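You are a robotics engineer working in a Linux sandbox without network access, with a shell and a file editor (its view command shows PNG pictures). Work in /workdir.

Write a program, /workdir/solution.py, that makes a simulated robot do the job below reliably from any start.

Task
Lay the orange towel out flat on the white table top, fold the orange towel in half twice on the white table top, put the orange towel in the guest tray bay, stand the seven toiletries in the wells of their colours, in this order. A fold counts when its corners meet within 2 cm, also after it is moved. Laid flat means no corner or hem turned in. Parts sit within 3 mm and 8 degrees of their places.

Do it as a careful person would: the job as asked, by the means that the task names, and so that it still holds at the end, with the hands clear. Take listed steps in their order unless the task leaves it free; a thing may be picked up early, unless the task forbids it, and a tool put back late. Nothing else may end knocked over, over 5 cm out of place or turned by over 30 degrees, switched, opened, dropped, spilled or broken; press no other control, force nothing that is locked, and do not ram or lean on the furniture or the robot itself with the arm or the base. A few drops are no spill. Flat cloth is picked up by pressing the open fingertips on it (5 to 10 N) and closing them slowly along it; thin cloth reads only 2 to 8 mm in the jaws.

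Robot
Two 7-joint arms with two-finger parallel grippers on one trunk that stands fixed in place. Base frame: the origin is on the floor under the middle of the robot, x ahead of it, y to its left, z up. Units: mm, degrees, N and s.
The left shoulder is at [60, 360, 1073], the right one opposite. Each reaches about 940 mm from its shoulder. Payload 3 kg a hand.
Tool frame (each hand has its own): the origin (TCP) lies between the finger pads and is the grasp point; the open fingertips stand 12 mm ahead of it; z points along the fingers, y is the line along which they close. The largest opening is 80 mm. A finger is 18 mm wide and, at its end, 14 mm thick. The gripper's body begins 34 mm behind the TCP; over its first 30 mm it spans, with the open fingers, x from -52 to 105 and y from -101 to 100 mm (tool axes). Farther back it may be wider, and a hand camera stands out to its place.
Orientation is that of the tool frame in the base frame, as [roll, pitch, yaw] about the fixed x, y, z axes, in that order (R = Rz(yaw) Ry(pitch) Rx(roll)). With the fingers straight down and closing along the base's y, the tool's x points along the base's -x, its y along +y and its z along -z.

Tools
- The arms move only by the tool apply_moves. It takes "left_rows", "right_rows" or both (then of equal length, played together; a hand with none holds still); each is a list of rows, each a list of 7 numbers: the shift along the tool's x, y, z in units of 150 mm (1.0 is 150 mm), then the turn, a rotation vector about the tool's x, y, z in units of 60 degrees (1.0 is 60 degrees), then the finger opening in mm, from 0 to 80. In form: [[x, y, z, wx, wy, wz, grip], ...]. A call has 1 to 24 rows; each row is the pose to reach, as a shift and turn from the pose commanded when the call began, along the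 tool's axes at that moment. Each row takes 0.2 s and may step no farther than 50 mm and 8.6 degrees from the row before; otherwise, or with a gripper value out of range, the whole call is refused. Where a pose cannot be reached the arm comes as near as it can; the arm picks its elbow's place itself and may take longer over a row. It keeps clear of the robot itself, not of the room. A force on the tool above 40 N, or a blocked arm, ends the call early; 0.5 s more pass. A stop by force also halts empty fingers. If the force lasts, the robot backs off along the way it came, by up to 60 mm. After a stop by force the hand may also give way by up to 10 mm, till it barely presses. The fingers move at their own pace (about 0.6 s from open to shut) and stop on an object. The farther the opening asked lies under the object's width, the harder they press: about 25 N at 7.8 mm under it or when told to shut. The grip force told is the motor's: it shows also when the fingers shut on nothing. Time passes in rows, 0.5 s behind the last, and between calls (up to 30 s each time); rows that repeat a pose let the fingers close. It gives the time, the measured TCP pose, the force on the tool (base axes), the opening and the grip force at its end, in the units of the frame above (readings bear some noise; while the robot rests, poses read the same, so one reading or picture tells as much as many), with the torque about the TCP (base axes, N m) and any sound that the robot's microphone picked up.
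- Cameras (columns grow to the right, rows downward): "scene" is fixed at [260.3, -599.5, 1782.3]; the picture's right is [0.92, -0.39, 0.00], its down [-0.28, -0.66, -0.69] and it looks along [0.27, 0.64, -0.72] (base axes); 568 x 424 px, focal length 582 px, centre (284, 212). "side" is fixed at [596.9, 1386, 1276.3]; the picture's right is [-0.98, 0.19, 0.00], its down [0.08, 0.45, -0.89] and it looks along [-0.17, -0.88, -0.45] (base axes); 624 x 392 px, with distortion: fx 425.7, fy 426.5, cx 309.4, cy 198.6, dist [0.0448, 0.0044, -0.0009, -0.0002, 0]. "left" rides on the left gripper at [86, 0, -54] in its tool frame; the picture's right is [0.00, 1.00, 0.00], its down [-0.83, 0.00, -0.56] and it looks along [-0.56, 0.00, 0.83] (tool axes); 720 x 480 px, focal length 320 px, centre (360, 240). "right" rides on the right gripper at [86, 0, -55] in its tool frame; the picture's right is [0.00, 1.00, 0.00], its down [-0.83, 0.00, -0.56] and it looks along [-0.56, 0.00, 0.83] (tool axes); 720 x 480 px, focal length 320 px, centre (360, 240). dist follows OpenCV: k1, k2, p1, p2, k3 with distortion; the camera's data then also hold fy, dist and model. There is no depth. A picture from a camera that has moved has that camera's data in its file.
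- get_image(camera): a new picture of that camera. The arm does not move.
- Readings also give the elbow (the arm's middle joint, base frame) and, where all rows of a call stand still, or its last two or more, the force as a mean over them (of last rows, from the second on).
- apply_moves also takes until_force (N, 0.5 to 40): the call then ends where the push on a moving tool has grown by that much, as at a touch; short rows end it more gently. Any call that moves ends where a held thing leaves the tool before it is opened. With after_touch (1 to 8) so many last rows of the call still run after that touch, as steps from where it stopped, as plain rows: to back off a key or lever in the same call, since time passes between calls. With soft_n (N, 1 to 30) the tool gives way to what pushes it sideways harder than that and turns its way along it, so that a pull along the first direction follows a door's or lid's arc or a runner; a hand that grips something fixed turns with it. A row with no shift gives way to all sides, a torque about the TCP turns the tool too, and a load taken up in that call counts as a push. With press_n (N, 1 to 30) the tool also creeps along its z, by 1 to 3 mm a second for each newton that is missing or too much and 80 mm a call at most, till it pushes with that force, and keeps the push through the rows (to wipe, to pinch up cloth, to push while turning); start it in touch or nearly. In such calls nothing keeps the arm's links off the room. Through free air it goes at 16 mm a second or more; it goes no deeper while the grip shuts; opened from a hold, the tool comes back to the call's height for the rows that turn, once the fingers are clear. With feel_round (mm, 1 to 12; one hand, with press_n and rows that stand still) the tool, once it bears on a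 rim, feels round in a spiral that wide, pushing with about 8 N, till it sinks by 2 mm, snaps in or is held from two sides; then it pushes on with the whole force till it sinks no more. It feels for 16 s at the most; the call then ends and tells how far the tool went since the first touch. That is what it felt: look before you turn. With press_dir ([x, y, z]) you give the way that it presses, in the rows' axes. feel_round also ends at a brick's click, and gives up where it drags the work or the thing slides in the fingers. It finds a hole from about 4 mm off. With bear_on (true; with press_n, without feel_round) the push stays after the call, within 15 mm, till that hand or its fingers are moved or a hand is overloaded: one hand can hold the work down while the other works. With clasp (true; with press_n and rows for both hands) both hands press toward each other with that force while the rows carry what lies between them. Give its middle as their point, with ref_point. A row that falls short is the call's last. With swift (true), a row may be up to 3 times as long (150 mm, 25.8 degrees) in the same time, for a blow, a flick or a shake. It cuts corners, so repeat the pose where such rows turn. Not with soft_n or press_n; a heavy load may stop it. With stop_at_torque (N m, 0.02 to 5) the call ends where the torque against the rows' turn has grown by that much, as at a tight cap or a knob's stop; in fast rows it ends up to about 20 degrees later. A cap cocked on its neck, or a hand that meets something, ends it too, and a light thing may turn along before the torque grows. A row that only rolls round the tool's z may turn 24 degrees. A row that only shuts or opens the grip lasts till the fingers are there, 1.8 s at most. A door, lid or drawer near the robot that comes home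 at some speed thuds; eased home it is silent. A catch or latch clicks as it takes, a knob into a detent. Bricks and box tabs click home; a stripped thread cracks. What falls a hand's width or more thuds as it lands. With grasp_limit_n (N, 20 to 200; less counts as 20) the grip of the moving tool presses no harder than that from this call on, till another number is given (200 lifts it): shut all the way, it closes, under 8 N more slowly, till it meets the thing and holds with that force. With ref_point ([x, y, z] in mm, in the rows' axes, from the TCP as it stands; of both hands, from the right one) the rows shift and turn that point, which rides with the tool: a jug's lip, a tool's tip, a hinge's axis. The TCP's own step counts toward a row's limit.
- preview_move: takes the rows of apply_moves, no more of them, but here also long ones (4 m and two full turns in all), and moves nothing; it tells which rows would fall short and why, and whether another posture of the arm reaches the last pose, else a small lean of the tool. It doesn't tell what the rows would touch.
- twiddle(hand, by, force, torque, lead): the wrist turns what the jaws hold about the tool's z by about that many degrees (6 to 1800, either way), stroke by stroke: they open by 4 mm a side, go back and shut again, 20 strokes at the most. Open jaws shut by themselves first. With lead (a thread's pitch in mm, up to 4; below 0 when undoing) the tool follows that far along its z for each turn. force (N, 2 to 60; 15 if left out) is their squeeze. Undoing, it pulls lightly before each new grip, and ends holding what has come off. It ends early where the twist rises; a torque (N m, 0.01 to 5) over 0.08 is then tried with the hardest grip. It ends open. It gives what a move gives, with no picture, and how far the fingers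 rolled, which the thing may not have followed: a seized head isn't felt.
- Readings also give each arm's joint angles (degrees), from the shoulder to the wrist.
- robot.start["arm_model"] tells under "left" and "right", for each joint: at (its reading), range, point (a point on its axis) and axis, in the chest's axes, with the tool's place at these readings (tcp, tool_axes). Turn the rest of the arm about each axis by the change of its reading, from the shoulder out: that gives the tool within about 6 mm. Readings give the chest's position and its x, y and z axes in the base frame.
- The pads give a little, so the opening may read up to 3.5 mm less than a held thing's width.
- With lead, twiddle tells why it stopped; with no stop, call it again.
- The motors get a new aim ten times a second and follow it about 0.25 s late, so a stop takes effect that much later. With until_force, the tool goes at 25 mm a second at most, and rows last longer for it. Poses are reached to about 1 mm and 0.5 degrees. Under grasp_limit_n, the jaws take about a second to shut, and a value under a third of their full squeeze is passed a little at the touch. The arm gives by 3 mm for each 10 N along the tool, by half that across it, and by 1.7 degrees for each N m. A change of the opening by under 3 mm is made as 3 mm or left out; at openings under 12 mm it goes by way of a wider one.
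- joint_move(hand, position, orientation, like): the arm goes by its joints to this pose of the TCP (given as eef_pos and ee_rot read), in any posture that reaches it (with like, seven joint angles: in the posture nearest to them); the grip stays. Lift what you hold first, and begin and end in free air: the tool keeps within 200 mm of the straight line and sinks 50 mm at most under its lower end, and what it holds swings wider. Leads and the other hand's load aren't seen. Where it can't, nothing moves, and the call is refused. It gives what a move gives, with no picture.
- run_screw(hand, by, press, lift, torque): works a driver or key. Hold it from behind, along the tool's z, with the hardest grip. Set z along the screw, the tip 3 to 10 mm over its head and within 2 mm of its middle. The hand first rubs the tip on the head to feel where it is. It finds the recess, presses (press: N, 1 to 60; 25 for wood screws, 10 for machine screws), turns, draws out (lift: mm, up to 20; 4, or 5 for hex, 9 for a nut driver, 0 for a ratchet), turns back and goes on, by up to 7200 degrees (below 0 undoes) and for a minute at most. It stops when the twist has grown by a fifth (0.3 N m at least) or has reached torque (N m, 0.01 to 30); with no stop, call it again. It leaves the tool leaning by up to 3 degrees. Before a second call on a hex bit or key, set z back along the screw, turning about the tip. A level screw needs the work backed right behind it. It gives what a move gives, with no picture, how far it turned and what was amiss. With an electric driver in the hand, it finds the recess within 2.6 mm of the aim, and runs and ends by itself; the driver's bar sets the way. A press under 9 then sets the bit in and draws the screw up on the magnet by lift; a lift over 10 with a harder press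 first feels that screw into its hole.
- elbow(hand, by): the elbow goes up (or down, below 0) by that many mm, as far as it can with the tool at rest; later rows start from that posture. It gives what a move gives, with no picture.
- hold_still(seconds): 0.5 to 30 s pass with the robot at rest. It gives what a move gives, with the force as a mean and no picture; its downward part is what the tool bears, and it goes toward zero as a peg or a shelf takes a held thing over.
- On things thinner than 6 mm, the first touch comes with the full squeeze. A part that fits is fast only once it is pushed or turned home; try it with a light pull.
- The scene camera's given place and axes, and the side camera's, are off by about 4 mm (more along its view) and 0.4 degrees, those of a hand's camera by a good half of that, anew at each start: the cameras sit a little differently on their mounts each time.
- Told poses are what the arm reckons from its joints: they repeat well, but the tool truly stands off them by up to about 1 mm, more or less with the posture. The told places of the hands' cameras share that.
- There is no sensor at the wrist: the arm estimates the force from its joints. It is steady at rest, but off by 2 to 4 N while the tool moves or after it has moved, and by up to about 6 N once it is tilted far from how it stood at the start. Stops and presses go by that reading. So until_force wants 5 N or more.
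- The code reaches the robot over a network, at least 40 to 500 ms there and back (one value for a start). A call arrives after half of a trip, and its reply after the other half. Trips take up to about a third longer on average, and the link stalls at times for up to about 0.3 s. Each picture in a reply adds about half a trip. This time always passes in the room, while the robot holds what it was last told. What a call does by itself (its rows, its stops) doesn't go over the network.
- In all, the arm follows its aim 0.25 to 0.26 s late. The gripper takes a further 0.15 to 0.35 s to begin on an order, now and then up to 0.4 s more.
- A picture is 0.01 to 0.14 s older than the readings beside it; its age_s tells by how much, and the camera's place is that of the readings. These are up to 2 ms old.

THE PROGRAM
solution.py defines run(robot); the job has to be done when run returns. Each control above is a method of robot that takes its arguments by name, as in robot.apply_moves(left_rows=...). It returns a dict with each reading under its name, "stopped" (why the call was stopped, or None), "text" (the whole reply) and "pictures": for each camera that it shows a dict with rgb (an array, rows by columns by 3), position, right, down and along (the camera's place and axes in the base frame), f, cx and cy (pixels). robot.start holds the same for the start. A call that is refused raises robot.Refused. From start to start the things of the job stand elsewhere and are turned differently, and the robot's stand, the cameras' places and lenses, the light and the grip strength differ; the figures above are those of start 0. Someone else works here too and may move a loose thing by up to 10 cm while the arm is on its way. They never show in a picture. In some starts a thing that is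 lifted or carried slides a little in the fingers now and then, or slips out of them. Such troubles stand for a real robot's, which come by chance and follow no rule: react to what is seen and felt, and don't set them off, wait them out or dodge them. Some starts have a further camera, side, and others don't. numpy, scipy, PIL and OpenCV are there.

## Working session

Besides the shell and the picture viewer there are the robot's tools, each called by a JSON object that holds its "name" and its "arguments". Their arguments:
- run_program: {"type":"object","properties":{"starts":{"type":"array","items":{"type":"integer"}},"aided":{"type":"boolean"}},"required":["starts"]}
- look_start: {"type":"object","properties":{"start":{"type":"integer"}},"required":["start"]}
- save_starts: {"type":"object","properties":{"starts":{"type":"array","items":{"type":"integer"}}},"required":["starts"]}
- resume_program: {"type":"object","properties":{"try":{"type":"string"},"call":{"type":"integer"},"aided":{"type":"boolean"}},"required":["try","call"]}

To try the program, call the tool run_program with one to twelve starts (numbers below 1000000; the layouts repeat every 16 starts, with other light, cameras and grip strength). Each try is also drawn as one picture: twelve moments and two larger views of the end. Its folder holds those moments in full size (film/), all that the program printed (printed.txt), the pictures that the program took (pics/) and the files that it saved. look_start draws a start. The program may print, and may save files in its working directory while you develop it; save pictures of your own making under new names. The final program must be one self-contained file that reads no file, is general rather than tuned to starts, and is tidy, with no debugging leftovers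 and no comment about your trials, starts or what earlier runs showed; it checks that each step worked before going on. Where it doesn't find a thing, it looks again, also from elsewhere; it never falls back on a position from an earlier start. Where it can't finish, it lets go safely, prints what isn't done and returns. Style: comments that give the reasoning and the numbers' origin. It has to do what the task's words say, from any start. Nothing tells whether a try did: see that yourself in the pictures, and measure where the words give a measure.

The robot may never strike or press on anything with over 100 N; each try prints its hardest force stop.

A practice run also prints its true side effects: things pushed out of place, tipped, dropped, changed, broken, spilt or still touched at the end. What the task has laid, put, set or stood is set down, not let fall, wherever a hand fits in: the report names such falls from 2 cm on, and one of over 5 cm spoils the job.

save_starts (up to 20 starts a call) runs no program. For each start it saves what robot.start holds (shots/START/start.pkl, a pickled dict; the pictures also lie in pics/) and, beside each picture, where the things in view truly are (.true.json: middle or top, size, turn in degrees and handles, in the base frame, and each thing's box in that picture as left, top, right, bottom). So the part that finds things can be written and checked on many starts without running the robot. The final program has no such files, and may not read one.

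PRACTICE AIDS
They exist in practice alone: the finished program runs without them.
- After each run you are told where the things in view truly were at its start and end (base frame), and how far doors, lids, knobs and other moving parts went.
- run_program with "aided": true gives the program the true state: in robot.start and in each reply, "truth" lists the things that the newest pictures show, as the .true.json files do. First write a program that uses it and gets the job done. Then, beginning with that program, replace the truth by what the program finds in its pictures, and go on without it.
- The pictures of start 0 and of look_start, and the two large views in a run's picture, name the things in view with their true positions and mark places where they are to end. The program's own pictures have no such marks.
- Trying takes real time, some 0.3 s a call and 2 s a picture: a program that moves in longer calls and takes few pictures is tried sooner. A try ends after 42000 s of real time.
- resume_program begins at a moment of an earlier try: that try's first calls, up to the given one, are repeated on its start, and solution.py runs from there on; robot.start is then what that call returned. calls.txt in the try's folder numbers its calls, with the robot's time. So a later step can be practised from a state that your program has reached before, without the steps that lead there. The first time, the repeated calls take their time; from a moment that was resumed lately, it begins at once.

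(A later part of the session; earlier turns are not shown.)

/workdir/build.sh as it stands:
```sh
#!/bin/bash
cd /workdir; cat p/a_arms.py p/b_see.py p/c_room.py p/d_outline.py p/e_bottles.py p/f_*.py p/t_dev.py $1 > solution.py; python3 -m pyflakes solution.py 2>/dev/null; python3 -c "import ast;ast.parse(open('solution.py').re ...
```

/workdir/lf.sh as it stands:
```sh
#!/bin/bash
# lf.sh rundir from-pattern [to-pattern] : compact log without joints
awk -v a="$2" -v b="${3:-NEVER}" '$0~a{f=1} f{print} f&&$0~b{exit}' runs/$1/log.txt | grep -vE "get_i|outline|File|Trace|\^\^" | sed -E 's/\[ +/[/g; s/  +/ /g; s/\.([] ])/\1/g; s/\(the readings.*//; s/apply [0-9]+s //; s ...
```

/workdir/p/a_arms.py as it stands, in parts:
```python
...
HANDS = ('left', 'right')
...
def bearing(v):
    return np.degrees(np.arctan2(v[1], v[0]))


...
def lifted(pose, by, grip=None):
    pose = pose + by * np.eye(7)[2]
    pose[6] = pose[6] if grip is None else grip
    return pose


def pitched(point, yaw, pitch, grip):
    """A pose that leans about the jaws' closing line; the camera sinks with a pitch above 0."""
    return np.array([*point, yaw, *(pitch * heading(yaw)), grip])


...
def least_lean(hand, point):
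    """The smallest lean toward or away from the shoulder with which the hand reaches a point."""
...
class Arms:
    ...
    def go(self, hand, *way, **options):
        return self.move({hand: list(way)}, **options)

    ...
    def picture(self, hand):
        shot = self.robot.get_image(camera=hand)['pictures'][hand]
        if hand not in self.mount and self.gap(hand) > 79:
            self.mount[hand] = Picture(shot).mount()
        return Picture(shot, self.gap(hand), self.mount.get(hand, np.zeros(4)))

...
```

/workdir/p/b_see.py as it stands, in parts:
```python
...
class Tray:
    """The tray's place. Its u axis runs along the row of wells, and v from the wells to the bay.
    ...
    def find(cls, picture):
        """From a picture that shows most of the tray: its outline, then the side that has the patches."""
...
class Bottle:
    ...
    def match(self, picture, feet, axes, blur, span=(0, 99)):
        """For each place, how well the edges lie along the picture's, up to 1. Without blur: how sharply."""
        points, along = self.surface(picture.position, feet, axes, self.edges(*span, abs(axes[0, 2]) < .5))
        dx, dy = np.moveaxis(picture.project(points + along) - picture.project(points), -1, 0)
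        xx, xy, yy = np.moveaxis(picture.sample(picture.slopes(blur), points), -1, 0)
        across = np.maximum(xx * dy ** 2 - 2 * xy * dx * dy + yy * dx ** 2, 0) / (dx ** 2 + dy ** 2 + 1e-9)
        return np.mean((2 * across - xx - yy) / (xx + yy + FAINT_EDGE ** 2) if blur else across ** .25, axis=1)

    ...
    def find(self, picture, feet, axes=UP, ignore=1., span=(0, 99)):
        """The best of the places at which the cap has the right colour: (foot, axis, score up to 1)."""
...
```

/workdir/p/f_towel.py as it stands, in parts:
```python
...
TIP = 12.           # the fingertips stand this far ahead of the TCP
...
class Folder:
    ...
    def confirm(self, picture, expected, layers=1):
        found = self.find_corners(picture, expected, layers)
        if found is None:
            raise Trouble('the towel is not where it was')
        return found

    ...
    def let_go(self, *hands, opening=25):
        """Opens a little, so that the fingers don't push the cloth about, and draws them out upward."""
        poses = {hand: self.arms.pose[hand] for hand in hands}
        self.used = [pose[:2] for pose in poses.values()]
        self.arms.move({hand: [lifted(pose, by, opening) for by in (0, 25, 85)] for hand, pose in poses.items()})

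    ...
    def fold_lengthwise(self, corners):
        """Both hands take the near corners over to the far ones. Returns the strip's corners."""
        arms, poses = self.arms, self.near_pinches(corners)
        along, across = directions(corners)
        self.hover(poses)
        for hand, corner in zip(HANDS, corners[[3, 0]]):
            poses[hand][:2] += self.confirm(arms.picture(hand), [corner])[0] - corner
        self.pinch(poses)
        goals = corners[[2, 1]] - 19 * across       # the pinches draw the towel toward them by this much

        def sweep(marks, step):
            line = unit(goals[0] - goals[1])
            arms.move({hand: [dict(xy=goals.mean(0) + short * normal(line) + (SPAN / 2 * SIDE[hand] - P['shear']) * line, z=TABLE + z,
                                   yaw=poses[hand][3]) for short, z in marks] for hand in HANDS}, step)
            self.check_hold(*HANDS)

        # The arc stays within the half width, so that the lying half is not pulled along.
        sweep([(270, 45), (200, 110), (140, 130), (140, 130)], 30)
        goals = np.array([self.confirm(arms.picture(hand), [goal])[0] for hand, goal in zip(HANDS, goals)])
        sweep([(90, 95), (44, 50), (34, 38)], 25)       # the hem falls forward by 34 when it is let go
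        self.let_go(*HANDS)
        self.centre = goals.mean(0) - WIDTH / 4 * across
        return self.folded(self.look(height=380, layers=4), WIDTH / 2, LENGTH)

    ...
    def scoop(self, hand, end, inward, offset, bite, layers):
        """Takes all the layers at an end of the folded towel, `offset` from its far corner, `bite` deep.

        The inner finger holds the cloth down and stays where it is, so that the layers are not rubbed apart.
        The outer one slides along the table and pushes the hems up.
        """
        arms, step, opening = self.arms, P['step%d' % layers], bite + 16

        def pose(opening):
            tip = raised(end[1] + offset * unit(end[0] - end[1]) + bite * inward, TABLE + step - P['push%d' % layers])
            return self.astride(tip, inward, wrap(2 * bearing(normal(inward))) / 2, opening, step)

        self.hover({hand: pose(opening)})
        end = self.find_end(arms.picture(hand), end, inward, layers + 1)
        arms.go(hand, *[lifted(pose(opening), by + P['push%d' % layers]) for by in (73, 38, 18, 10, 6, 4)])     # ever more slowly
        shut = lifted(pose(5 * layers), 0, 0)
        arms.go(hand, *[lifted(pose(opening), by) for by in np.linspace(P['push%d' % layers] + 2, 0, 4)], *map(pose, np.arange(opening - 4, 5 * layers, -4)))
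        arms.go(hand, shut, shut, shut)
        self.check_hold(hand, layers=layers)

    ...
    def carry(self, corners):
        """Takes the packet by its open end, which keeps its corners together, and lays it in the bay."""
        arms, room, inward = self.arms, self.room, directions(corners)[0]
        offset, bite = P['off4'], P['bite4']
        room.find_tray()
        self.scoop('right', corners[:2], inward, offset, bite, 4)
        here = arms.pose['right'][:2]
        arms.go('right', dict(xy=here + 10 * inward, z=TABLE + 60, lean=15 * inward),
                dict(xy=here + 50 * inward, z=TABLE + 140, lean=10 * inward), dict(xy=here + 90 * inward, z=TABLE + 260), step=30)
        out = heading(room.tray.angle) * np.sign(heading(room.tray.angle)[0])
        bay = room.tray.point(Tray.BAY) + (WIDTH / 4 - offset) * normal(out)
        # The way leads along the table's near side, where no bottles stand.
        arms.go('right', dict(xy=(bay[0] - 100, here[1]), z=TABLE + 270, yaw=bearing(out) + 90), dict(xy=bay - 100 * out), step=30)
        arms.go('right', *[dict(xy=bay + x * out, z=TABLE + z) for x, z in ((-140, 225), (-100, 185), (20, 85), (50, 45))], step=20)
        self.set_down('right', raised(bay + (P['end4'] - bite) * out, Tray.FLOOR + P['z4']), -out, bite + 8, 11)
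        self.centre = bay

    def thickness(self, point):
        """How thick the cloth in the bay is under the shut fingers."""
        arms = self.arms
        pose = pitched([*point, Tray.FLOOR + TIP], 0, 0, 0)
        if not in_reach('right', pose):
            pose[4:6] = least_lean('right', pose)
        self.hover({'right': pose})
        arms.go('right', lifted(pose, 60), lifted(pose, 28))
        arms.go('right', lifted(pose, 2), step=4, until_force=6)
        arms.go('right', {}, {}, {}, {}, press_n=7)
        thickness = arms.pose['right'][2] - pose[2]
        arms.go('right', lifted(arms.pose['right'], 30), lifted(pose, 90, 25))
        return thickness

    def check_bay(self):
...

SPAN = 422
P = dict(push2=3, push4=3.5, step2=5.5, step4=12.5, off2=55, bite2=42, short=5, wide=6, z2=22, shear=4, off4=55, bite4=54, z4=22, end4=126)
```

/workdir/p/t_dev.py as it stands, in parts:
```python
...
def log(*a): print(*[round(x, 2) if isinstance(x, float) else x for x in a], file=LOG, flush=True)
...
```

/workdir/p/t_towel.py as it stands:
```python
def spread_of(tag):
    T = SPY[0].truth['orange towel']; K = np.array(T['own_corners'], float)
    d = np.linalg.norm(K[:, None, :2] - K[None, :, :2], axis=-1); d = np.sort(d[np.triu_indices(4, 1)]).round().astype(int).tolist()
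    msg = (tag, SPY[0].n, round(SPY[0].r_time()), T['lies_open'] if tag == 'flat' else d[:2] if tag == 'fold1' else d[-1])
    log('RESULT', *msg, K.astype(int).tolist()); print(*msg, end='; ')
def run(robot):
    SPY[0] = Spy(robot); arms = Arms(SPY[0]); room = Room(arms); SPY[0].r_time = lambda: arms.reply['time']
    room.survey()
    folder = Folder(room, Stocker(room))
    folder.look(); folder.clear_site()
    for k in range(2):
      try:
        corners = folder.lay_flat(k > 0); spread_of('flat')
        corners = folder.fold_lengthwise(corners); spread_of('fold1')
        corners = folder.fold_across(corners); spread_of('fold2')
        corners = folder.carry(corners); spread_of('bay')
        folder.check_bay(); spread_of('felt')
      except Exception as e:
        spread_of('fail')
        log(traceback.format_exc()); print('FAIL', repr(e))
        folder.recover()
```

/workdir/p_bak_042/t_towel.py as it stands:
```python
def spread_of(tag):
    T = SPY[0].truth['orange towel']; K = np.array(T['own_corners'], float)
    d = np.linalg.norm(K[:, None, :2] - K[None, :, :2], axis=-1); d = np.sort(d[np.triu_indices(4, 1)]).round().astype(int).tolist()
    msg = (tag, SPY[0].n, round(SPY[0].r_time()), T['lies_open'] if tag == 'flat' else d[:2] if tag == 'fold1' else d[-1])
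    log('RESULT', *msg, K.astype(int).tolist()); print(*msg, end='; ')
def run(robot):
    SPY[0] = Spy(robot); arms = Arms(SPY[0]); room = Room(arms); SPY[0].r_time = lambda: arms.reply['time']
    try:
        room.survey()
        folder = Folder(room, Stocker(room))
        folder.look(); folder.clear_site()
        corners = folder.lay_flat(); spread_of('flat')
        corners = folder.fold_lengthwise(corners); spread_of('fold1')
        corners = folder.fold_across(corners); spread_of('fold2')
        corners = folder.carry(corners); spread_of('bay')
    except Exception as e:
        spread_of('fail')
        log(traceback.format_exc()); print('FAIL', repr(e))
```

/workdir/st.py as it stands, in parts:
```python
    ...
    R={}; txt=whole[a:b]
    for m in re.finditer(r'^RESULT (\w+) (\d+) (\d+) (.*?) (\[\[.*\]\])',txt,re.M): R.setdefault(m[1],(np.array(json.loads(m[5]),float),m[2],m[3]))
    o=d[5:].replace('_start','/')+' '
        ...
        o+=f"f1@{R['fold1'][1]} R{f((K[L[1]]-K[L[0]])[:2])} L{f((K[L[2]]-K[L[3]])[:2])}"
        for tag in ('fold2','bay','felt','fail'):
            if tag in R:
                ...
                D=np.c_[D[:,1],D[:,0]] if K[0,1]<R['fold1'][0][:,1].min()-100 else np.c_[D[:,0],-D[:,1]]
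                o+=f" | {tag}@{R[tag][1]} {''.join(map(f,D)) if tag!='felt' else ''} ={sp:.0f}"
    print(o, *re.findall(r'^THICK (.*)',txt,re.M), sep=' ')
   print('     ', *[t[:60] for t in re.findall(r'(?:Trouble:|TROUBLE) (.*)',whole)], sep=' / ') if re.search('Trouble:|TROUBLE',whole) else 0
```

{"name": "run_program", "arguments": {"starts": [48,49,51,53,58,59], "aided": true}}

```text
start 48: the program ran to its end; ended at 822 s after 335 calls; force stops 1, the hardest at 40 N; side effects: none; picture: runs/043_start48/film.png
truly, at the start (base frame, mm): orange towel middle [484.0, 465.0, 763.0], its own corners [[431.0, 429.0, 743.0], [515.0, 356.0, 743.0], [553.0, 605.0, 744.0], [407.0, 439.0, 764.0]], 25% lying open; white table top top [565.0, 340.0, 740.0], turned -90.0 degrees; guest tray bay top [440.0, 82.0, 746.0], turned -90.0 degrees; green shampoo miniature middle [745.0, 290.0, 782.0], turned -40.0 degrees; yellow conditioner miniature middle [667.0, 104.0, 782.0], turned -113.0 degrees; blue shower gel miniature middle [776.0, 357.0, 777.0], turned -121.0 degrees; pink body lotion miniature middle [739.0, -56.0, 777.0], turned 66.0 degrees; purple bath foam miniature middle [757.0, 182.0, 785.0], turned 69.0 degrees; white hand wash miniature middle [750.0, 7.0, 779.0], turned 64.0 degrees; red face cream pot middle [652.0, -20.0, 765.0], turned -83.0 degrees
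truly, at the end (base frame, mm): orange towel middle [440.0, 88.0, 760.0], its own corners [[569.0, 144.0, 768.0], [566.0, 142.0, 759.0], [561.0, 138.0, 754.0], [557.0, 143.0, 749.0]], 26% lying open; white table top top [565.0, 340.0, 740.0], turned -90.0 degrees; guest tray bay top [440.0, 82.0, 746.0], turned -90.0 degrees; green shampoo miniature middle [745.0, 290.0, 782.0], turned -40.0 degrees; yellow conditioner miniature middle [667.0, 104.0, 782.0], turned -113.0 degrees; blue shower gel miniature middle [776.0, 357.0, 777.0], turned -121.0 degrees; pink body lotion miniature middle [739.0, -56.0, 777.0], turned 66.0 degrees; purple bath foam miniature middle [757.0, 182.0, 785.0], turned 69.0 degrees; white hand wash miniature middle [750.0, 7.0, 779.0], turned 64.0 degrees; red face cream pot middle [652.0, -20.0, 765.0], turned -83.0 degrees; bamboo guest tray middle [440.0, 50.0, 753.0], turned -90.0 degrees; hand towel middle [832.0, 294.0, 965.0], its own corners [[837.0, 154.0, 828.0], [844.0, 434.0, 835.0], [824.0, 426.0, 853.0], [824.0, 156.0, 859.0]], 8% lying open
flat 98 247 1.0; fold1 120 296 [8, 12]; fold2 136 332 13; fail 141 341 13; FAIL Trouble('the arm was stopped: stopped in row 7 (right hand): the force on the tool passed its limit at 40 N (the readings are from after the stop); the commanded pose is now the measured one')
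flat 264 670 0.99; fold1 286 723 [9, 14]; fold2 302 758 9; bay 318 793 7; felt 335 822 12;

start 49: the program ran to its end; ended at 749 s after 297 calls; force stops 0; side effects: none; picture: runs/043_start49/film.png
truly, at the start (base frame, mm): orange towel middle [577.0, 56.0, 762.0], its own corners [[526.0, 19.0, 743.0], [616.0, -50.0, 744.0], [628.0, 205.0, 744.0], [507.0, 12.0, 760.0]], 25% lying open; white table top top [665.0, -60.0, 740.0], turned -90.0 degrees; guest tray bay top [540.0, -318.0, 746.0], turned -90.0 degrees; green shampoo miniature middle [824.0, -285.0, 782.0], turned -127.0 degrees; yellow conditioner miniature middle [835.0, -74.0, 782.0], turned 84.0 degrees; blue shower gel miniature middle [728.0, -164.0, 777.0], turned 76.0 degrees; pink body lotion miniature middle [848.0, -455.0, 777.0], turned 170.0 degrees; purple bath foam miniature middle [841.0, -349.0, 785.0], turned -29.0 degrees; white hand wash miniature middle [888.0, -296.0, 779.0], turned -32.0 degrees; red face cream pot middle [749.0, -223.0, 765.0], turned 104.0 degrees; bamboo guest tray middle [540.0, -350.0, 753.0], turned -90.0 degrees; hand towel middle [932.0, -105.0, 965.0], its own corners [[937.0, -246.0, 828.0], [944.0, 35.0, 835.0], [924.0, 27.0, 853.0], [924.0, -244.0, 859.0]], 8% lying open
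truly, at the end (base frame, mm): orange towel middle [542.0, -313.0, 759.0], its own corners [[646.0, -250.0, 749.0], [666.0, -257.0, 749.0], [669.0, -253.0, 754.0], [660.0, -266.0, 772.0]], 25% lying open; white table top top [665.0, -60.0, 740.0], turned -90.0 degrees; guest tray bay top [540.0, -318.0, 746.0], turned -90.0 degrees; green shampoo miniature middle [824.0, -285.0, 782.0], turned -127.0 degrees; yellow conditioner miniature middle [835.0, -74.0, 782.0], turned 84.0 degrees; blue shower gel miniature middle [728.0, -164.0, 777.0], turned 76.0 degrees; pink body lotion miniature middle [848.0, -455.0, 777.0], turned 170.0 degrees; purple bath foam miniature middle [841.0, -349.0, 785.0], turned -29.0 degrees; white hand wash miniature middle [888.0, -296.0, 779.0], turned -32.0 degrees; red face cream pot middle [749.0, -223.0, 765.0], turned 104.0 degrees; bamboo guest tray middle [540.0, -350.0, 753.0], turned -90.0 degrees; folded pyjama top middle [587.0, 693.0, 771.0], turned -89.0 degrees; folded pyjama top middle [590.0, 698.0, 750.0], turned -91.0 degrees; hand towel middle [932.0, -105.0, 965.0], its own corners [[937.0, -246.0, 828.0], [944.0, 35.0, 835.0], [924.0, 27.0, 853.0], [924.0, -244.0, 859.0]], 8% lying open
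flat 75 209 0.98; fold1 93 246 [5, 9]; fold2 111 288 16; bay 125 323 13; felt 142 352 10; flat 233 610 0.99; fold1 251 649 [6, 15]; fold2 267 687 19; bay 280 720 20; felt 297 749 23;

start 51: the program ran to its end; ended at 915 s after 361 calls; force stops 0; side effects: none; picture: runs/043_start51/film.png
truly, at the start (base frame, mm): orange towel middle [516.0, 138.0, 760.0], its own corners [[472.0, 92.0, 743.0], [566.0, 33.0, 743.0], [570.0, 287.0, 744.0], [370.0, 145.0, 743.0]], 28% lying open; white table top top [665.0, -60.0, 740.0], turned -90.0 degrees; guest tray bay top [540.0, -318.0, 746.0], turned -90.0 degrees; green shampoo miniature middle [726.0, -159.0, 782.0], turned -86.0 degrees; yellow conditioner miniature middle [851.0, -419.0, 782.0], turned 165.0 degrees; blue shower gel miniature middle [804.0, -509.0, 777.0], turned 176.0 degrees; pink body lotion miniature middle [779.0, -266.0, 777.0], turned 24.0 degrees; purple bath foam miniature middle [597.0, -134.0, 785.0], turned -25.0 degrees; white hand wash miniature middle [806.0, 4.0, 779.0], turned 126.0 degrees; red face cream pot middle [760.0, -107.0, 765.0], turned -13.0 degrees; bamboo guest tray middle [540.0, -350.0, 753.0], turned -90.0 degrees; hand towel middle [932.0, -105.0, 965.0], its own corners [[937.0, -246.0, 828.0], [944.0, 35.0, 835.0], [924.0, 27.0, 853.0], [924.0, -244.0, 859.0]], 8% lying open
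truly, at the end (base frame, mm): orange towel middle [537.0, -312.0, 760.0], its own corners [[667.0, -271.0, 749.0], [669.0, -279.0, 754.0], [661.0, -271.0, 761.0], [663.0, -266.0, 773.0]], 26% lying open; white table top top [665.0, -60.0, 740.0], turned -90.0 degrees; guest tray bay top [540.0, -318.0, 746.0], turned -90.0 degrees; green shampoo miniature middle [726.0, -159.0, 782.0], turned -86.0 degrees; yellow conditioner miniature middle [851.0, -419.0, 782.0], turned 165.0 degrees; blue shower gel miniature middle [804.0, -509.0, 777.0], turned 176.0 degrees; pink body lotion miniature middle [779.0, -266.0, 777.0], turned 24.0 degrees; purple bath foam miniature middle [597.0, -134.0, 785.0], turned -25.0 degrees; white hand wash miniature middle [806.0, 4.0, 779.0], turned 126.0 degrees; red face cream pot middle [760.0, -107.0, 765.0], turned -13.0 degrees; bamboo guest tray middle [540.0, -350.0, 753.0], turned -90.0 degrees; folded pyjama top middle [587.0, 693.0, 771.0], turned -89.0 degrees; folded pyjama top middle [590.0, 698.0, 750.0], turned -91.0 degrees; hand towel middle [932.0, -105.0, 965.0], its own corners [[937.0, -246.0, 828.0], [944.0, 35.0, 835.0], [924.0, 27.0, 853.0], [924.0, -244.0, 859.0]], 8% lying open
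flat 98 261 1.0; fold1 116 305 [5, 8]; fold2 136 347 10; bay 149 379 9; felt 169 408 10; flat 297 777 0.99; fold1 315 820 [5, 14]; fold2 331 856 23; bay 344 888 14; felt 361 915 14;

start 53: the program ran to its end; ended at 885 s after 316 calls; force stops 0; side effects: none; picture: runs/043_start53/film.png
truly, at the start (base frame, mm): orange towel middle [497.0, 103.0, 764.0], its own corners [[428.0, 78.0, 743.0], [514.0, -4.0, 743.0], [567.0, 233.0, 743.0], [391.0, 95.0, 743.0]], 24% lying open; white table top top [565.0, 40.0, 740.0], turned -90.0 degrees; guest tray bay top [440.0, -218.0, 746.0], turned -90.0 degrees; green shampoo miniature middle [753.0, -338.0, 782.0], turned -30.0 degrees; yellow conditioner miniature middle [803.0, -104.0, 782.0], turned -153.0 degrees; blue shower gel miniature middle [732.0, 40.0, 777.0], turned 66.0 degrees; pink body lotion miniature middle [702.0, -224.0, 777.0], turned -154.0 degrees; purple bath foam miniature middle [773.0, -182.0, 785.0], turned -51.0 degrees; white hand wash miniature middle [596.0, -59.0, 779.0], turned -47.0 degrees; red face cream pot middle [818.0, -257.0, 765.0], turned 159.0 degrees; bamboo guest tray middle [440.0, -250.0, 753.0], turned -90.0 degrees; hand towel middle [832.0, -6.0, 965.0], its own corners [[837.0, -146.0, 828.0], [844.0, 134.0, 835.0], [824.0, 126.0, 853.0], [824.0, -144.0, 859.0]], 8% lying open
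truly, at the end (base frame, mm): orange towel middle [441.0, -214.0, 760.0], its own corners [[565.0, -165.0, 755.0], [567.0, -169.0, 749.0], [562.0, -156.0, 769.0], [574.0, -171.0, 763.0]], 26% lying open; white table top top [565.0, 40.0, 740.0], turned -90.0 degrees; guest tray bay top [440.0, -218.0, 746.0], turned -90.0 degrees; green shampoo miniature middle [753.0, -338.0, 782.0], turned -30.0 degrees; yellow conditioner miniature middle [803.0, -104.0, 782.0], turned -153.0 degrees; blue shower gel miniature middle [732.0, 40.0, 777.0], turned 66.0 degrees; pink body lotion miniature middle [702.0, -224.0, 777.0], turned -154.0 degrees; purple bath foam miniature middle [773.0, -182.0, 785.0], turned -51.0 degrees; white hand wash miniature middle [596.0, -59.0, 779.0], turned -47.0 degrees; red face cream pot middle [818.0, -257.0, 765.0], turned 159.0 degrees; bamboo guest tray middle [440.0, -250.0, 753.0], turned -90.0 degrees; folded pyjama top middle [487.0, 793.0, 771.0], turned -89.0 degrees; folded pyjama top middle [490.0, 797.0, 750.0], turned -91.0 degrees; hand towel middle [832.0, -6.0, 965.0], its own corners [[837.0, -146.0, 828.0], [844.0, 134.0, 835.0], [824.0, 126.0, 853.0], [824.0, -144.0, 859.0]], 8% lying open
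flat 68 206 0.99; fold1 87 257 [6, 8]; fold2 106 303 11; bay 120 341 42; felt 137 373 48; flat 247 715 0.97; fold1 266 769 [3, 6]; fold2 285 815 18; bay 299 854 21; felt 316 885 19;

start 58: the program ran to its end; ended at 949 s after 360 calls; force stops 0; side effects: none; picture: runs/043_start58/film.png
truly, at the start (base frame, mm): orange towel middle [689.0, 71.0, 762.0], its own corners [[625.0, 48.0, 743.0], [682.0, -41.0, 744.0], [805.0, 195.0, 744.0], [581.0, 98.0, 763.0]], 27% lying open; white table top top [715.0, -60.0, 740.0], turned -90.0 degrees; guest tray bay top [590.0, -318.0, 746.0], turned -90.0 degrees; green shampoo miniature middle [793.0, -366.0, 782.0], turned -135.0 degrees; yellow conditioner miniature middle [883.0, -309.0, 782.0], turned 124.0 degrees; blue shower gel miniature middle [889.0, -125.0, 777.0], turned 74.0 degrees; pink body lotion miniature middle [838.0, -205.0, 777.0], turned -99.0 degrees; purple bath foam miniature middle [856.0, -439.0, 785.0], turned -33.0 degrees; white hand wash miniature middle [716.0, -174.0, 779.0], turned -153.0 degrees; red face cream pot middle [788.0, -57.0, 765.0], turned 176.0 degrees; bamboo guest tray middle [590.0, -350.0, 753.0], turned -90.0 degrees
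truly, at the end (base frame, mm): orange towel middle [583.0, -310.0, 759.0], its own corners [[704.0, -263.0, 760.0], [710.0, -258.0, 768.0], [712.0, -264.0, 749.0], [709.0, -270.0, 756.0]], 26% lying open; white table top top [715.0, -60.0, 740.0], turned -90.0 degrees; guest tray bay top [590.0, -318.0, 746.0], turned -90.0 degrees; green shampoo miniature middle [793.0, -366.0, 782.0], turned -135.0 degrees; yellow conditioner miniature middle [883.0, -309.0, 782.0], turned 124.0 degrees; blue shower gel miniature middle [889.0, -125.0, 777.0], turned 74.0 degrees; pink body lotion miniature middle [838.0, -205.0, 777.0], turned -99.0 degrees; purple bath foam miniature middle [856.0, -439.0, 785.0], turned -33.0 degrees; white hand wash miniature middle [716.0, -174.0, 779.0], turned -153.0 degrees; red face cream pot middle [788.0, -57.0, 765.0], turned 176.0 degrees; bamboo guest tray middle [590.0, -350.0, 753.0], turned -90.0 degrees; hand towel middle [982.0, -105.0, 965.0], its own corners [[987.0, -246.0, 828.0], [994.0, 35.0, 835.0], [974.0, 27.0, 853.0], [974.0, -244.0, 859.0]], 8% lying open; folded pyjama top middle [637.0, 693.0, 771.0], turned -89.0 degrees; folded pyjama top middle [640.0, 698.0, 750.0], turned -91.0 degrees
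flat 68 189 0.99; fold1 86 228 [6, 11]; fold2 103 267 13; bay 117 302 12; felt 134 330 11; flat 296 801 0.97; fold1 314 849 [8, 20]; fold2 330 888 19; bay 343 922 10; felt 360 949 12;

start 59: the program ran to its end; ended at 768 s after 309 calls; force stops 0; side effects: none; picture: runs/043_start59/film.png
truly, at the start (base frame, mm): orange towel middle [479.0, 156.0, 759.0], its own corners [[443.0, 102.0, 743.0], [538.0, 50.0, 747.0], [512.0, 309.0, 744.0], [312.0, 180.0, 744.0]], 33% lying open; white table top top [615.0, -60.0, 740.0], turned -90.0 degrees; guest tray bay top [490.0, -318.0, 746.0], turned -90.0 degrees; green shampoo miniature middle [599.0, -561.0, 782.0], turned 118.0 degrees; yellow conditioner miniature middle [744.0, -356.0, 782.0], turned 34.0 degrees; blue shower gel miniature middle [877.0, -425.0, 777.0], turned 70.0 degrees; pink body lotion miniature middle [846.0, -256.0, 777.0], turned -168.0 degrees; purple bath foam miniature middle [680.0, -150.0, 785.0], turned -50.0 degrees; white hand wash miniature middle [732.0, 16.0, 779.0], turned -22.0 degrees; red face cream pot middle [699.0, -80.0, 765.0], turned 75.0 degrees; hand towel middle [882.0, -106.0, 965.0], its own corners [[887.0, -246.0, 828.0], [894.0, 34.0, 835.0], [874.0, 26.0, 853.0], [874.0, -244.0, 859.0]], 8% lying open; bamboo guest tray middle [490.0, -350.0, 753.0], turned -90.0 degrees
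truly, at the end (base frame, mm): orange towel middle [498.0, -312.0, 759.0], its own corners [[617.0, -258.0, 754.0], [610.0, -253.0, 749.0], [623.0, -257.0, 771.0], [624.0, -257.0, 759.0]], 25% lying open; white table top top [615.0, -60.0, 740.0], turned -90.0 degrees; guest tray bay top [490.0, -318.0, 746.0], turned -90.0 degrees; green shampoo miniature middle [599.0, -561.0, 782.0], turned 118.0 degrees; yellow conditioner miniature middle [744.0, -356.0, 782.0], turned 34.0 degrees; blue shower gel miniature middle [877.0, -425.0, 777.0], turned 70.0 degrees; pink body lotion miniature middle [846.0, -256.0, 777.0], turned -168.0 degrees; purple bath foam miniature middle [680.0, -150.0, 785.0], turned -50.0 degrees; white hand wash miniature middle [796.0, 64.0, 779.0], turned -22.0 degrees; red face cream pot middle [699.0, -80.0, 765.0], turned 75.0 degrees; bamboo guest tray middle [490.0, -350.0, 753.0], turned -90.0 degrees; folded pyjama top middle [537.0, 693.0, 771.0], turned -89.0 degrees; folded pyjama top middle [540.0, 697.0, 750.0], turned -91.0 degrees; hand towel middle [882.0, -106.0, 965.0], its own corners [[887.0, -246.0, 828.0], [894.0, 34.0, 835.0], [874.0, 26.0, 853.0], [874.0, -244.0, 859.0]], 8% lying open
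flat 83 232 1.0; fold1 101 272 [11, 11]; fold2 121 314 23; bay 136 349 20; felt 153 377 22; flat 243 630 0.99; fold1 261 668 [12, 12]; fold2 277 704 13; bay 292 740 14; felt 309 768 15;
```

```bash
cd /workdir; python3 st.py 043
```

```text
043/48 flat@98 f1@120 R(-7 +4) L(+3 -12) | fold2@136 (-3 -4)(+0 -6)(-3 -13) =13 | fail@141 (-3 -4)(+0 -6)(-3 -13) =13
043/48 flat@264 f1@286 R(-9 +1) L(-2 -14) | fold2@302 (-5 -1)(-1 -4)(+0 -8) =9 | bay@318 (+1 +6)(+5 +2)(+7 +2) =7 | felt@335  =12 18 10.3 26 12.0 40 13.2
      / the arm was stopped: stopped in row 7 (right hand): the forc / the kite shows no second corner
043/49 flat@75 f1@93 R(-5 +0) L(+4 -8) | fold2@111 (-2 -1)(+0 -10)(-2 -16) =16 | bay@125 (-2 +0)(-1 -5)(-1 -13) =13 | felt@142  =10 18 12.4 26 13.4 40 13.8
043/49 flat@233 f1@251 R(-3 -5) L(+14 -5) | fold2@267 (-2 +5)(+1 +5)(-15 -6) =19 | bay@280 (-7 +18)(-3 +20)(-18 +9) =20 | felt@297  =23 18 11.3 26 13.4 40 13.8
043/51 flat@98 f1@116 R(-5 +2) L(+1 -8) | fold2@136 (-3 -2)(+1 -2)(+1 -10) =10 | bay@149 (-4 +4)(-2 +9)(+1 +4) =9 | felt@169  =10 18 11.7 26 13.4 40 13.8
043/51 flat@297 f1@315 R(-1 +5) L(-4 -13) | fold2@331 (+1 -4)(+5 -16)(+12 -20) =23 | bay@344 (-7 +2)(+0 -6)(+5 -6) =14 | felt@361  =14 18 11.6 26 12.8 40 14.0
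      / the fingers missed the towel
043/53 flat@68 f1@87 R(-6 +1) L(+1 -8) | fold2@106 (-3 -2)(+4 -3)(+3 -11) =11 | bay@120 (-1 +36)(+4 +40)(+5 +42) =42 | felt@137  =48 18 8.2 26 11.4 40 14.9
043/53 flat@247 f1@266 R(-1 +3) L(-5 -4) | fold2@285 (+1 -4)(+3 -2)(+9 -16) =18 | bay@299 (+4 -3)(-3 +5)(+13 -8) =21 | felt@316  =19 18 11.6 26 12.2 40 15.3
043/58 flat@68 f1@86 R(-6 +2) L(+2 -11) | fold2@103 (-5 -2)(-2 -4)(-6 -12) =13 | bay@117 (-7 +7)(-6 +6)(-5 -5) =12 | felt@134  =11 18 23.8 26 13.1 40 14.1
043/58 flat@296 f1@314 R(-6 +6) L(-3 -20) | fold2@330 (-5 -7)(+3 -18)(+9 -17) =19 | bay@343 (-6 -4)(+1 -9)(+4 -4) =10 | felt@360  =12 18 24.4 26 11.7 40 13.7
      / the kite shows no second corner
043/59 flat@83 f1@101 R(-11 +3) L(+0 -11) | fold2@121 (-11 -3)(+2 -11)(+7 -17) =23 | bay@136 (-12 +4)(+2 -1)(+5 -7) =20 | felt@153  =22 18 10.9 26 12.0 40 12.9
043/59 flat@243 f1@261 R(-11 +5) L(+4 -11) | fold2@277 (-5 -4)(-2 -5)(-3 -13) =13 | bay@292 (-5 +6)(-6 +13)(-6 +10) =14 | felt@309  =15 18 10.3 26 11.9 40 13.5
      / the kite shows no second corner
```

```bash
cd /workdir && cat > lb.py <<'EOF'
import sys,re,json,numpy as np
# lb.py rundir nth : corners relative to the right hand during the carry, ordered by layer
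txt=open('runs/'+sys.argv[1]+'/log.txt').read()
a=[m.start() for m in re.finditer('^RESULT fold2',txt,re.M)][int(sys.argv[2])]
part=txt[a:]; part=part[:part.index('RESULT bay')]
K=np.array(json.loads(re.search(r'(\[\[.*\]\])',part)[1])); L=np.argsort(K[:,2]); p=None
for l in part.split('\n')[1:]:
    m=re.match(r'\[(\d+)\] apply.* R \[(.*?)\] \[(.*?)\] F \[(.*?)\] gap ([\d.]+)',l)
    if m: p=np.array(m[2].split(),float); head=f"{m[1]} {p.round().astype(int)} {np.array(m[3].split(),float).astype(int)} Fz{float(m[4].split()[2]):.0f} g{m[5]}"
    m=re.match(r' +TRUTH (\[\[.*\]\])',l)
    if m and p is not None and head:
        print(head.ljust(52),*['(%+4d%+4d%+4d)'%tuple(v) for v in (np.array(json.loads(m[1]))[L]-p).round()]); head=None
EOF
python3 lb.py 043_start53 0; echo; python3 lb.py 043_start49 1; echo;  python3 lb.py 042_start54 0; echo; python3 lb.py 043_start51 0; echo; python3 lb.py 043_start49 0; echo; python3 lb.py 043_start58 1; ./lf.sh 043_start48 "RESULT fold2" "RESULT fail" 200 | head -20
```

```text
111 [527 114 764] [172   0 178] Fz3 g71.4            ( +43 -19 -21) ( +40 -18 -14) ( +47 -16  -4) ( +45  -8  +4)
112 [530 137 762] [165   0 178] Fz4 g23.0            ( +32 -15 -19) ( +28 -21  -8) ( +29 -31 +12) ( +38 -14 +31)
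113 [529 138 761] [166   0 178] Fz9 g22.7            ( +30 -18 -18) ( +28 -20  -8) ( +29 -30 +12) ( +38 -12 +31)
114 [528 140 762] [165   0 178] Fz8 g14.3            ( +30 -17 -19) ( +27 -20  -9) ( +28 -28 +10) ( +40  +5 +35)
115 [530 229 999] [-180    0  178] Fz-1 g12.3        ( +28 -23 -28) ( +26 -20  -4) ( +28 -22 +17) ( +41  +8 +33)
116 [ 339 -198 1010] [-180    0  -90] Fz0 g9.2       ( +29 +28 -36) ( +20 +24  -3) ( +27 +22  +9) ( -26 +27 +31)
117 [ 489 -198  785] [180   0 -90] Fz0 g9.2          ( +21 +31 -36) ( +20 +24  -3) ( +27 +22  +9) ( -22 +28 +33)
118 [ 517 -198  778] [168   0 -90] Fz1 g9.2          (  +4 +32 -30) ( +20 +23  -6) ( +28 +24  +3) ( -15 +27 +38)
119 [ 544 -198  775] [172   0 -90] Fz1 g61.9         ( -22 +32 -26) ( +14 +31 -26) ( +20 +36 -18) ( +20 +36  +6)
120 [ 543 -199  860] [172   0 -90] Fz1 g61.9         ( -22 +33-111) ( +14 +32-111) ( +18 +37-107) ( +20 +38 -85)

272 [614   6 764] [ 171    0 -180] Fz1 g69.9         ( +50 -13 -21) ( +48 -18 -13) ( +51 -18  -2) ( +35  -6  +6)
273 [614  28 761] [166   0 180] Fz5 g21.3            ( +43 -26 -11) ( +38 -28  -4) ( +44 -30  +9) ( +29 +16 +29)
274 [615  30 765] [166   0 180] Fz10 g13.0           ( +40 -24 -12) ( +36 -26  -2) ( +42 -26  +9) ( +27 +12 +28)
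275 [ 613  120 1000] [ 180    0 -180] Fz-1 g12.0     ( +44 -23  -8) ( +40 -22  +3) ( +45 -19 +14) ( +31 +16 +24)
276 [ 437 -297 1011] [-180    0  -90] Fz-2 g11.4     ( +30 +36 -11) ( +30 +30  +0) ( +21 +43 +19) ( -13 +29 +25)
277 [ 587 -297  786] [180   0 -90] Fz-0 g11.4        ( +28 +38 -16) ( +29 +30  +0) ( +22 +41 +21) ( -14 +29 +24)
278 [ 618 -298  780] [168   0 -90] Fz1 g11.3         ( +19 +41 -24) ( +28 +31  -9) ( +25 +43 +15) (  -8 +29 +27)
279 [ 642 -298  777] [172   0 -90] Fz1 g61.8         (  +4 +48 -28) ( +22 +41 -28) ( +24 +45 -23) ( +12 +30  +4)
280 [ 642 -298  861] [172   0 -90] Fz1 g61.8         (  +4 +48-112) ( +22 +41-112) ( +24 +45-107) ( +13 +30 -81)

86 [623  26 763] [ 171    0 -180] Fz1 g69.9          ( +41 -20 -20) ( +44 -15  -9) ( +41  -8  +2) ( +43  -1 +10)
87 [625  48 763] [ 165    0 -180] Fz2 g21.7          ( +31 -22 -15) ( +33 -28  +1) ( +37  +1 +28) ( +37 +16 +34)
88 [625  48 761] [165   0 180] Fz9 g21.7             ( +29 -22 -16) ( +31 -29  +1) ( +36  -1 +28) ( +36 +16 +34)
89 [625  50 763] [ 165    0 -180] Fz11 g12.3         ( +29 -18 -14) ( +32 -26  +1) ( +32  +2 +30) ( +29 +20 +34)
90 [622 139 998] [180   0 180] Fz-2 g11.3            ( +30 -19 -12) ( +33 -26  +3) ( +35  +5 +27) ( +33 +24 +28)
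91 [ 441 -299 1008] [-180    0  -90] Fz-2 g11.1      ( +18 +31 -13) ( +27 +30  +3) (  -7 +41 +25) ( -24 +35 +27)
92 [ 591 -298  783] [180   0 -90] Fz0 g11.1          ( +18 +31 -14) ( +27 +30  +2) (  -5 +41 +25) ( -25 +34 +26)
93 [ 621 -298  777] [168   0 -90] Fz0 g11.1          ( +14 +33 -18) ( +26 +31  -2) (  +0 +41 +25) ( -18 +33 +32)
94 [ 645 -298  774] [172   0 -90] Fz-1 g62.3         (  +1 +36 -24) ( +15 +40 -14) ( +12 +34  +6) ( +10 +34 +18)
95 [ 645 -298  858] [172   0 -90] Fz-1 g62.3         (  +1 +36-108) ( +15 +39 -99) ( +12 +34 -80) ( +11 +35 -69)

141 [594  29 764] [171   0 179] Fz-1 g69.7           ( +43 -19 -21) ( +40 -17 -15) ( +45 -17  -9) ( +44  -8  +2)
142 [595  51 760] [165   0 179] Fz8 g23.5            ( +34 -26 -17) ( +31 -26  -2) ( +35 -29  +8) ( +39  -9 +29)
143 [594  53 763] [165   0 179] Fz11 g13.9           ( +34 -21 -16) ( +30 -21  +1) ( +36 -22 +14) ( +38  +3 +32)
144 [ 594  142 1001] [180   0 179] Fz0 g13.0         ( +38 -21 -14) ( +32 -20  +1) ( +38 -17 +16) ( +42  +9 +28)
145 [ 440 -298 1009] [-180    0  -91] Fz1 g12.1      ( +24 +36 -16) ( +20 +30  +3) ( +12 +34 +20) ( -12 +42 +25)
146 [ 591 -299  785] [180   0 -91] Fz1 g12.1         ( +22 +36 -18) ( +20 +30  +2) ( +12 +34 +19) ( -16 +41 +23)
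147 [ 622 -299  778] [168   0 -90] Fz2 g12.1         ( +19 +35 -23) ( +20 +29  -2) ( +16 +34 +17) (  -9 +41 +27)
148 [ 646 -299  775] [172   0 -90] Fz1 g61.6         ( +13 +38 -26) ( +17 +34 -21) ( +22 +36 -15) ( +17 +39  -1)
149 [ 645 -300  860] [172   0 -90] Fz1 g61.6         ( +14 +38-111) ( +18 +34-106) ( +23 +36-101) ( +18 +40 -87)

116 [609  -2 764] [171   0 178] Fz1 g70.9            ( +50 -20 -21) ( +48 -19 -13) ( +50 -10  -5) ( +47  -4  +3)
117 [611  20 763] [165   0 178] Fz4 g20.5            ( +32 -32 -14) ( +37 -30  -1) ( +45 -17 +19) ( +44  -9 +22)
118 [611  20 761] [165   0 178] Fz10 g20.7           ( +32 -32 -14) ( +37 -30  -1) ( +45 -17 +19) ( +44 -10 +22)
119 [610  23 764] [165   0 178] Fz13 g12.3           ( +30 -29 -10) ( +36 -27  +2) ( +44 -12 +24) ( +44  +0 +26)
120 [612 111 999] [-180    0  178] Fz-1 g11.3        ( +34 -28  -4) ( +40 -24  +4) ( +46  -3 +24) ( +44 +12 +23)
121 [ 438 -298 1009] [-180    0  -90] Fz-0 g10.9     ( +31 +30  -7) ( +23 +36  +7) (  -2 +46 +23) ( -23 +37 +23)
122 [ 588 -298  784] [180   0 -90] Fz1 g10.9         ( +31 +29  -7) ( +23 +36  +8) (  +1 +47 +23) ( -24 +36 +24)
123 [ 618 -297  778] [168   0 -90] Fz1 g11.1         ( +26 +33 -14) ( +23 +36  +2) (  +7 +47 +20) ( -20 +34 +27)
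124 [ 642 -298  774] [172   0 -90] Fz1 g62.0         ( +17 +44 -25) ( +17 +42 -19) ( +12 +43  -6) (  +4 +43  +0)

335 [659  21 763] [171   0 179] Fz2 g70.0            ( +41 -21 -15) ( +36 -14 -11) ( +44  -3  -6) ( +49  -4  +2)
336 [661  42 761] [165   0 178] Fz6 g21.0            ( +26 -27 -10) ( +27 -20  +1) ( +36 -11 +20) ( +40  +0 +31)
337 [660  46 764] [165   0 178] Fz12 g13.4           ( +26 -23 -10) ( +26 -18  +0) ( +38  -6 +20) ( +37  +9 +34)
338 [ 661  135 1000] [180   0 178] Fz0 g12.3         ( +31 -22  -9) ( +27 -17  +0) ( +38  +1 +21) ( +37 +19 +28)
339 [ 488 -298 1009] [180   0 -90] Fz0 g11.8         ( +25 +29  -6) ( +18 +28  +4) (  +2 +34 +21) ( -19 +33 +29)
340 [ 637 -298  784] [180   0 -90] Fz2 g11.8         ( +26 +28  -9) ( +18 +28  +4) (  +4 +34 +21) ( -21 +33 +28)
341 [ 668 -299  778] [167   0 -90] Fz2 g11.8         ( +23 +28 -17) ( +18 +29  -2) (  +8 +36 +18) (  -6 +36 +32)
342 [ 692 -299  775] [172   0 -90] Fz-1 g61.6        ( +20 +35 -26) ( +16 +29 -18) ( +11 +36 -13) ( +16 +39  -6)
RESULT fold2 136 332 13 [[527, 228, 750], [530, 224, 743], [527, 237, 764], [530, 230, 756]]
[137] R [438.9 47.7 1137.2] [180 -22 -180] F [2.4 0.4 -0.5] gap 77.5 
[139] R [485.1 242.6 889.4] [171 0 178] F [1 0.4 -1.4] gap 69.5 
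 end [[386.0, 230.0], [532.0, 226.0]] [[10.0, -0.0], [-8.0, 1.0]]
[141] R [477.7 245.1 767.5] [172 -0 178] F [1.7 -0.2 -1.1] gap 69.5 row 7 (right hand): the force on the tool passed its limit at 40 N 
RESULT fail 141 341 13 [[527, 228, 750], [530, 224, 743], [527, 237, 764], [530, 230, 756]]
```

```bash
cd /workdir && python3 - <<'EOF'
f='p/f_towel.py'
s=open(f).read()
a=s.index('    def thickness(self, point):'); b=s.index('SPAN = 422')
s=s[:a]+'''        return bay, out

    def smooth(self, bay, out):
        """Draws the packet back by its closed end, so that the floor pulls out a hem that has curled under."""
        arms = self.arms
        start, end = (pitched([*bay + (P['end4'] - x) * out, Tray.FLOOR + TIP + 14], bearing(out), 0, 60) for x in (190, 190 + P['drag']))
        start[4:6] = end[4:6] = (least_lean('right', end) @ out) * out
        arms.go('right', lifted(start, 80), lifted(start, 25), lifted(start, 12))
        arms.go('right', start, step=4, until_force=6)
        arms.go('right', {}, {}, {}, *[arms.pose['right'] + share * (end - start) for share in np.linspace(.2, 1, 5)], press_n=6)
        self.let_go('right', opening=60)


'''+s[b:]
s=s.replace("        self.centre = bay\n\n        return bay, out","        self.centre = bay\n        return bay, out")
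s=s.replace('''        arms.go(hand, *[lifted(pose(opening), by) for by in np.linspace(P['push%d' % layers] + 2, 0, 4)], *map(pose, np.arange(opening - 4, 5 * layers, -4)))
''','''        for _ in range(3):      # the finger may catch on the table; the hand then backs off a little and can go on
            with contextlib.suppress(Trouble):
                gap = min(arms.gap(hand), opening)
                arms.go(hand, *[lifted(pose(gap), by) for by in np.linspace(P['push%d' % layers] + 2, 0, 4)], *map(pose, np.arange(gap - 4, 5 * layers, -4)))
                break
''')
s=s.replace("short=5, wide=6,","short=0, wide=5, drag=30, right=4,").replace("end4=126","end4=138")
s=s.replace('''goals = np.array([self.confirm(arms.picture(hand), [goal])[0] for hand, goal in zip(HANDS, goals)])
''','''goals = np.array([self.confirm(arms.picture(hand), [goal])[0] for hand, goal in zip(HANDS, goals)])
        goals[1] += P['right'] * across
''')
s=s.replace("for x, z in ((-140, 225), (-100, 185), (20, 85), (50, 45))]","for x, z in ((-140, 225), (-100, 185), (25, 85), (60, 45))]")
open(f,'w').write(s)
f='p/t_towel.py'
s=open(f).read()
s=s.replace("range(2)","range(1)").replace("corners = folder.carry(corners)","place = folder.carry(corners)").replace("folder.check_bay(); spread_of('felt')","folder.smooth(*place); spread_of('drag')")
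open(f,'w').write(s)
s=open('st.py').read()
s=s.replace("'felt','fail'","'drag','fail'").replace("if tag!='felt' else ''","")
s=s.replace("print(o, *re.findall(r'^THICK (.*)',txt,re.M), sep=' ')","""g=re.findall(r'gap (1?\\d\\.\\d) ',txt[txt.find('RESULT fold2'):]) if 'bay' in R else []
    print(re.sub(r'@\\d+','',o) if len(sys.argv)>2 else o, 'gap',*(g[:1]+g[-1:]))""")
open('st.py','w').write(s)
EOF
./build.sh p/t_towel.py; sed -n '/def carry(self, corners)/,$p' p/f_towel.py
```

```text
    def carry(self, corners):
        """Takes the packet by its open end, which keeps its corners together, and lays it in the bay."""
        arms, room, inward = self.arms, self.room, directions(corners)[0]
        offset, bite = P['off4'], P['bite4']
        room.find_tray()
        self.scoop('right', corners[:2], inward, offset, bite, 4)
        here = arms.pose['right'][:2]
        arms.go('right', dict(xy=here + 10 * inward, z=TABLE + 60, lean=15 * inward),
                dict(xy=here + 50 * inward, z=TABLE + 140, lean=10 * inward), dict(xy=here + 90 * inward, z=TABLE + 260), step=30)
        out = heading(room.tray.angle) * np.sign(heading(room.tray.angle)[0])
        bay = room.tray.point(Tray.BAY) + (WIDTH / 4 - offset) * normal(out)
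        # The way leads along the table's near side, where no bottles stand.
        arms.go('right', dict(xy=(bay[0] - 100, here[1]), z=TABLE + 270, yaw=bearing(out) + 90), dict(xy=bay - 100 * out), step=30)
        arms.go('right', *[dict(xy=bay + x * out, z=TABLE + z) for x, z in ((-140, 225), (-100, 185), (25, 85), (60, 45))], step=20)
        self.set_down('right', raised(bay + (P['end4'] - bite) * out, Tray.FLOOR + P['z4']), -out, bite + 8, 11)
        self.centre = bay
        return bay, out

    def smooth(self, bay, out):
        """Draws the packet back by its closed end, so that the floor pulls out a hem that has curled under."""
        arms = self.arms
        start, end = (pitched([*bay + (P['end4'] - x) * out, Tray.FLOOR + TIP + 14], bearing(out), 0, 60) for x in (190, 190 + P['drag']))
        start[4:6] = end[4:6] = (least_lean('right', end) @ out) * out
        arms.go('right', lifted(start, 80), lifted(start, 25), lifted(start, 12))
        arms.go('right', start, step=4, until_force=6)
        arms.go('right', {}, {}, {}, *[arms.pose['right'] + share * (end - start) for share in np.linspace(.2, 1, 5)], press_n=6)
        self.let_go('right', opening=60)


SPAN = 422
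P = dict(push2=3, push4=3.5, step2=5.5, step4=12.5, off2=55, bite2=42, short=0, wide=5, drag=30, right=4, z2=22, shear=4, off4=55, bite4=54, z4=22, end4=138)
```

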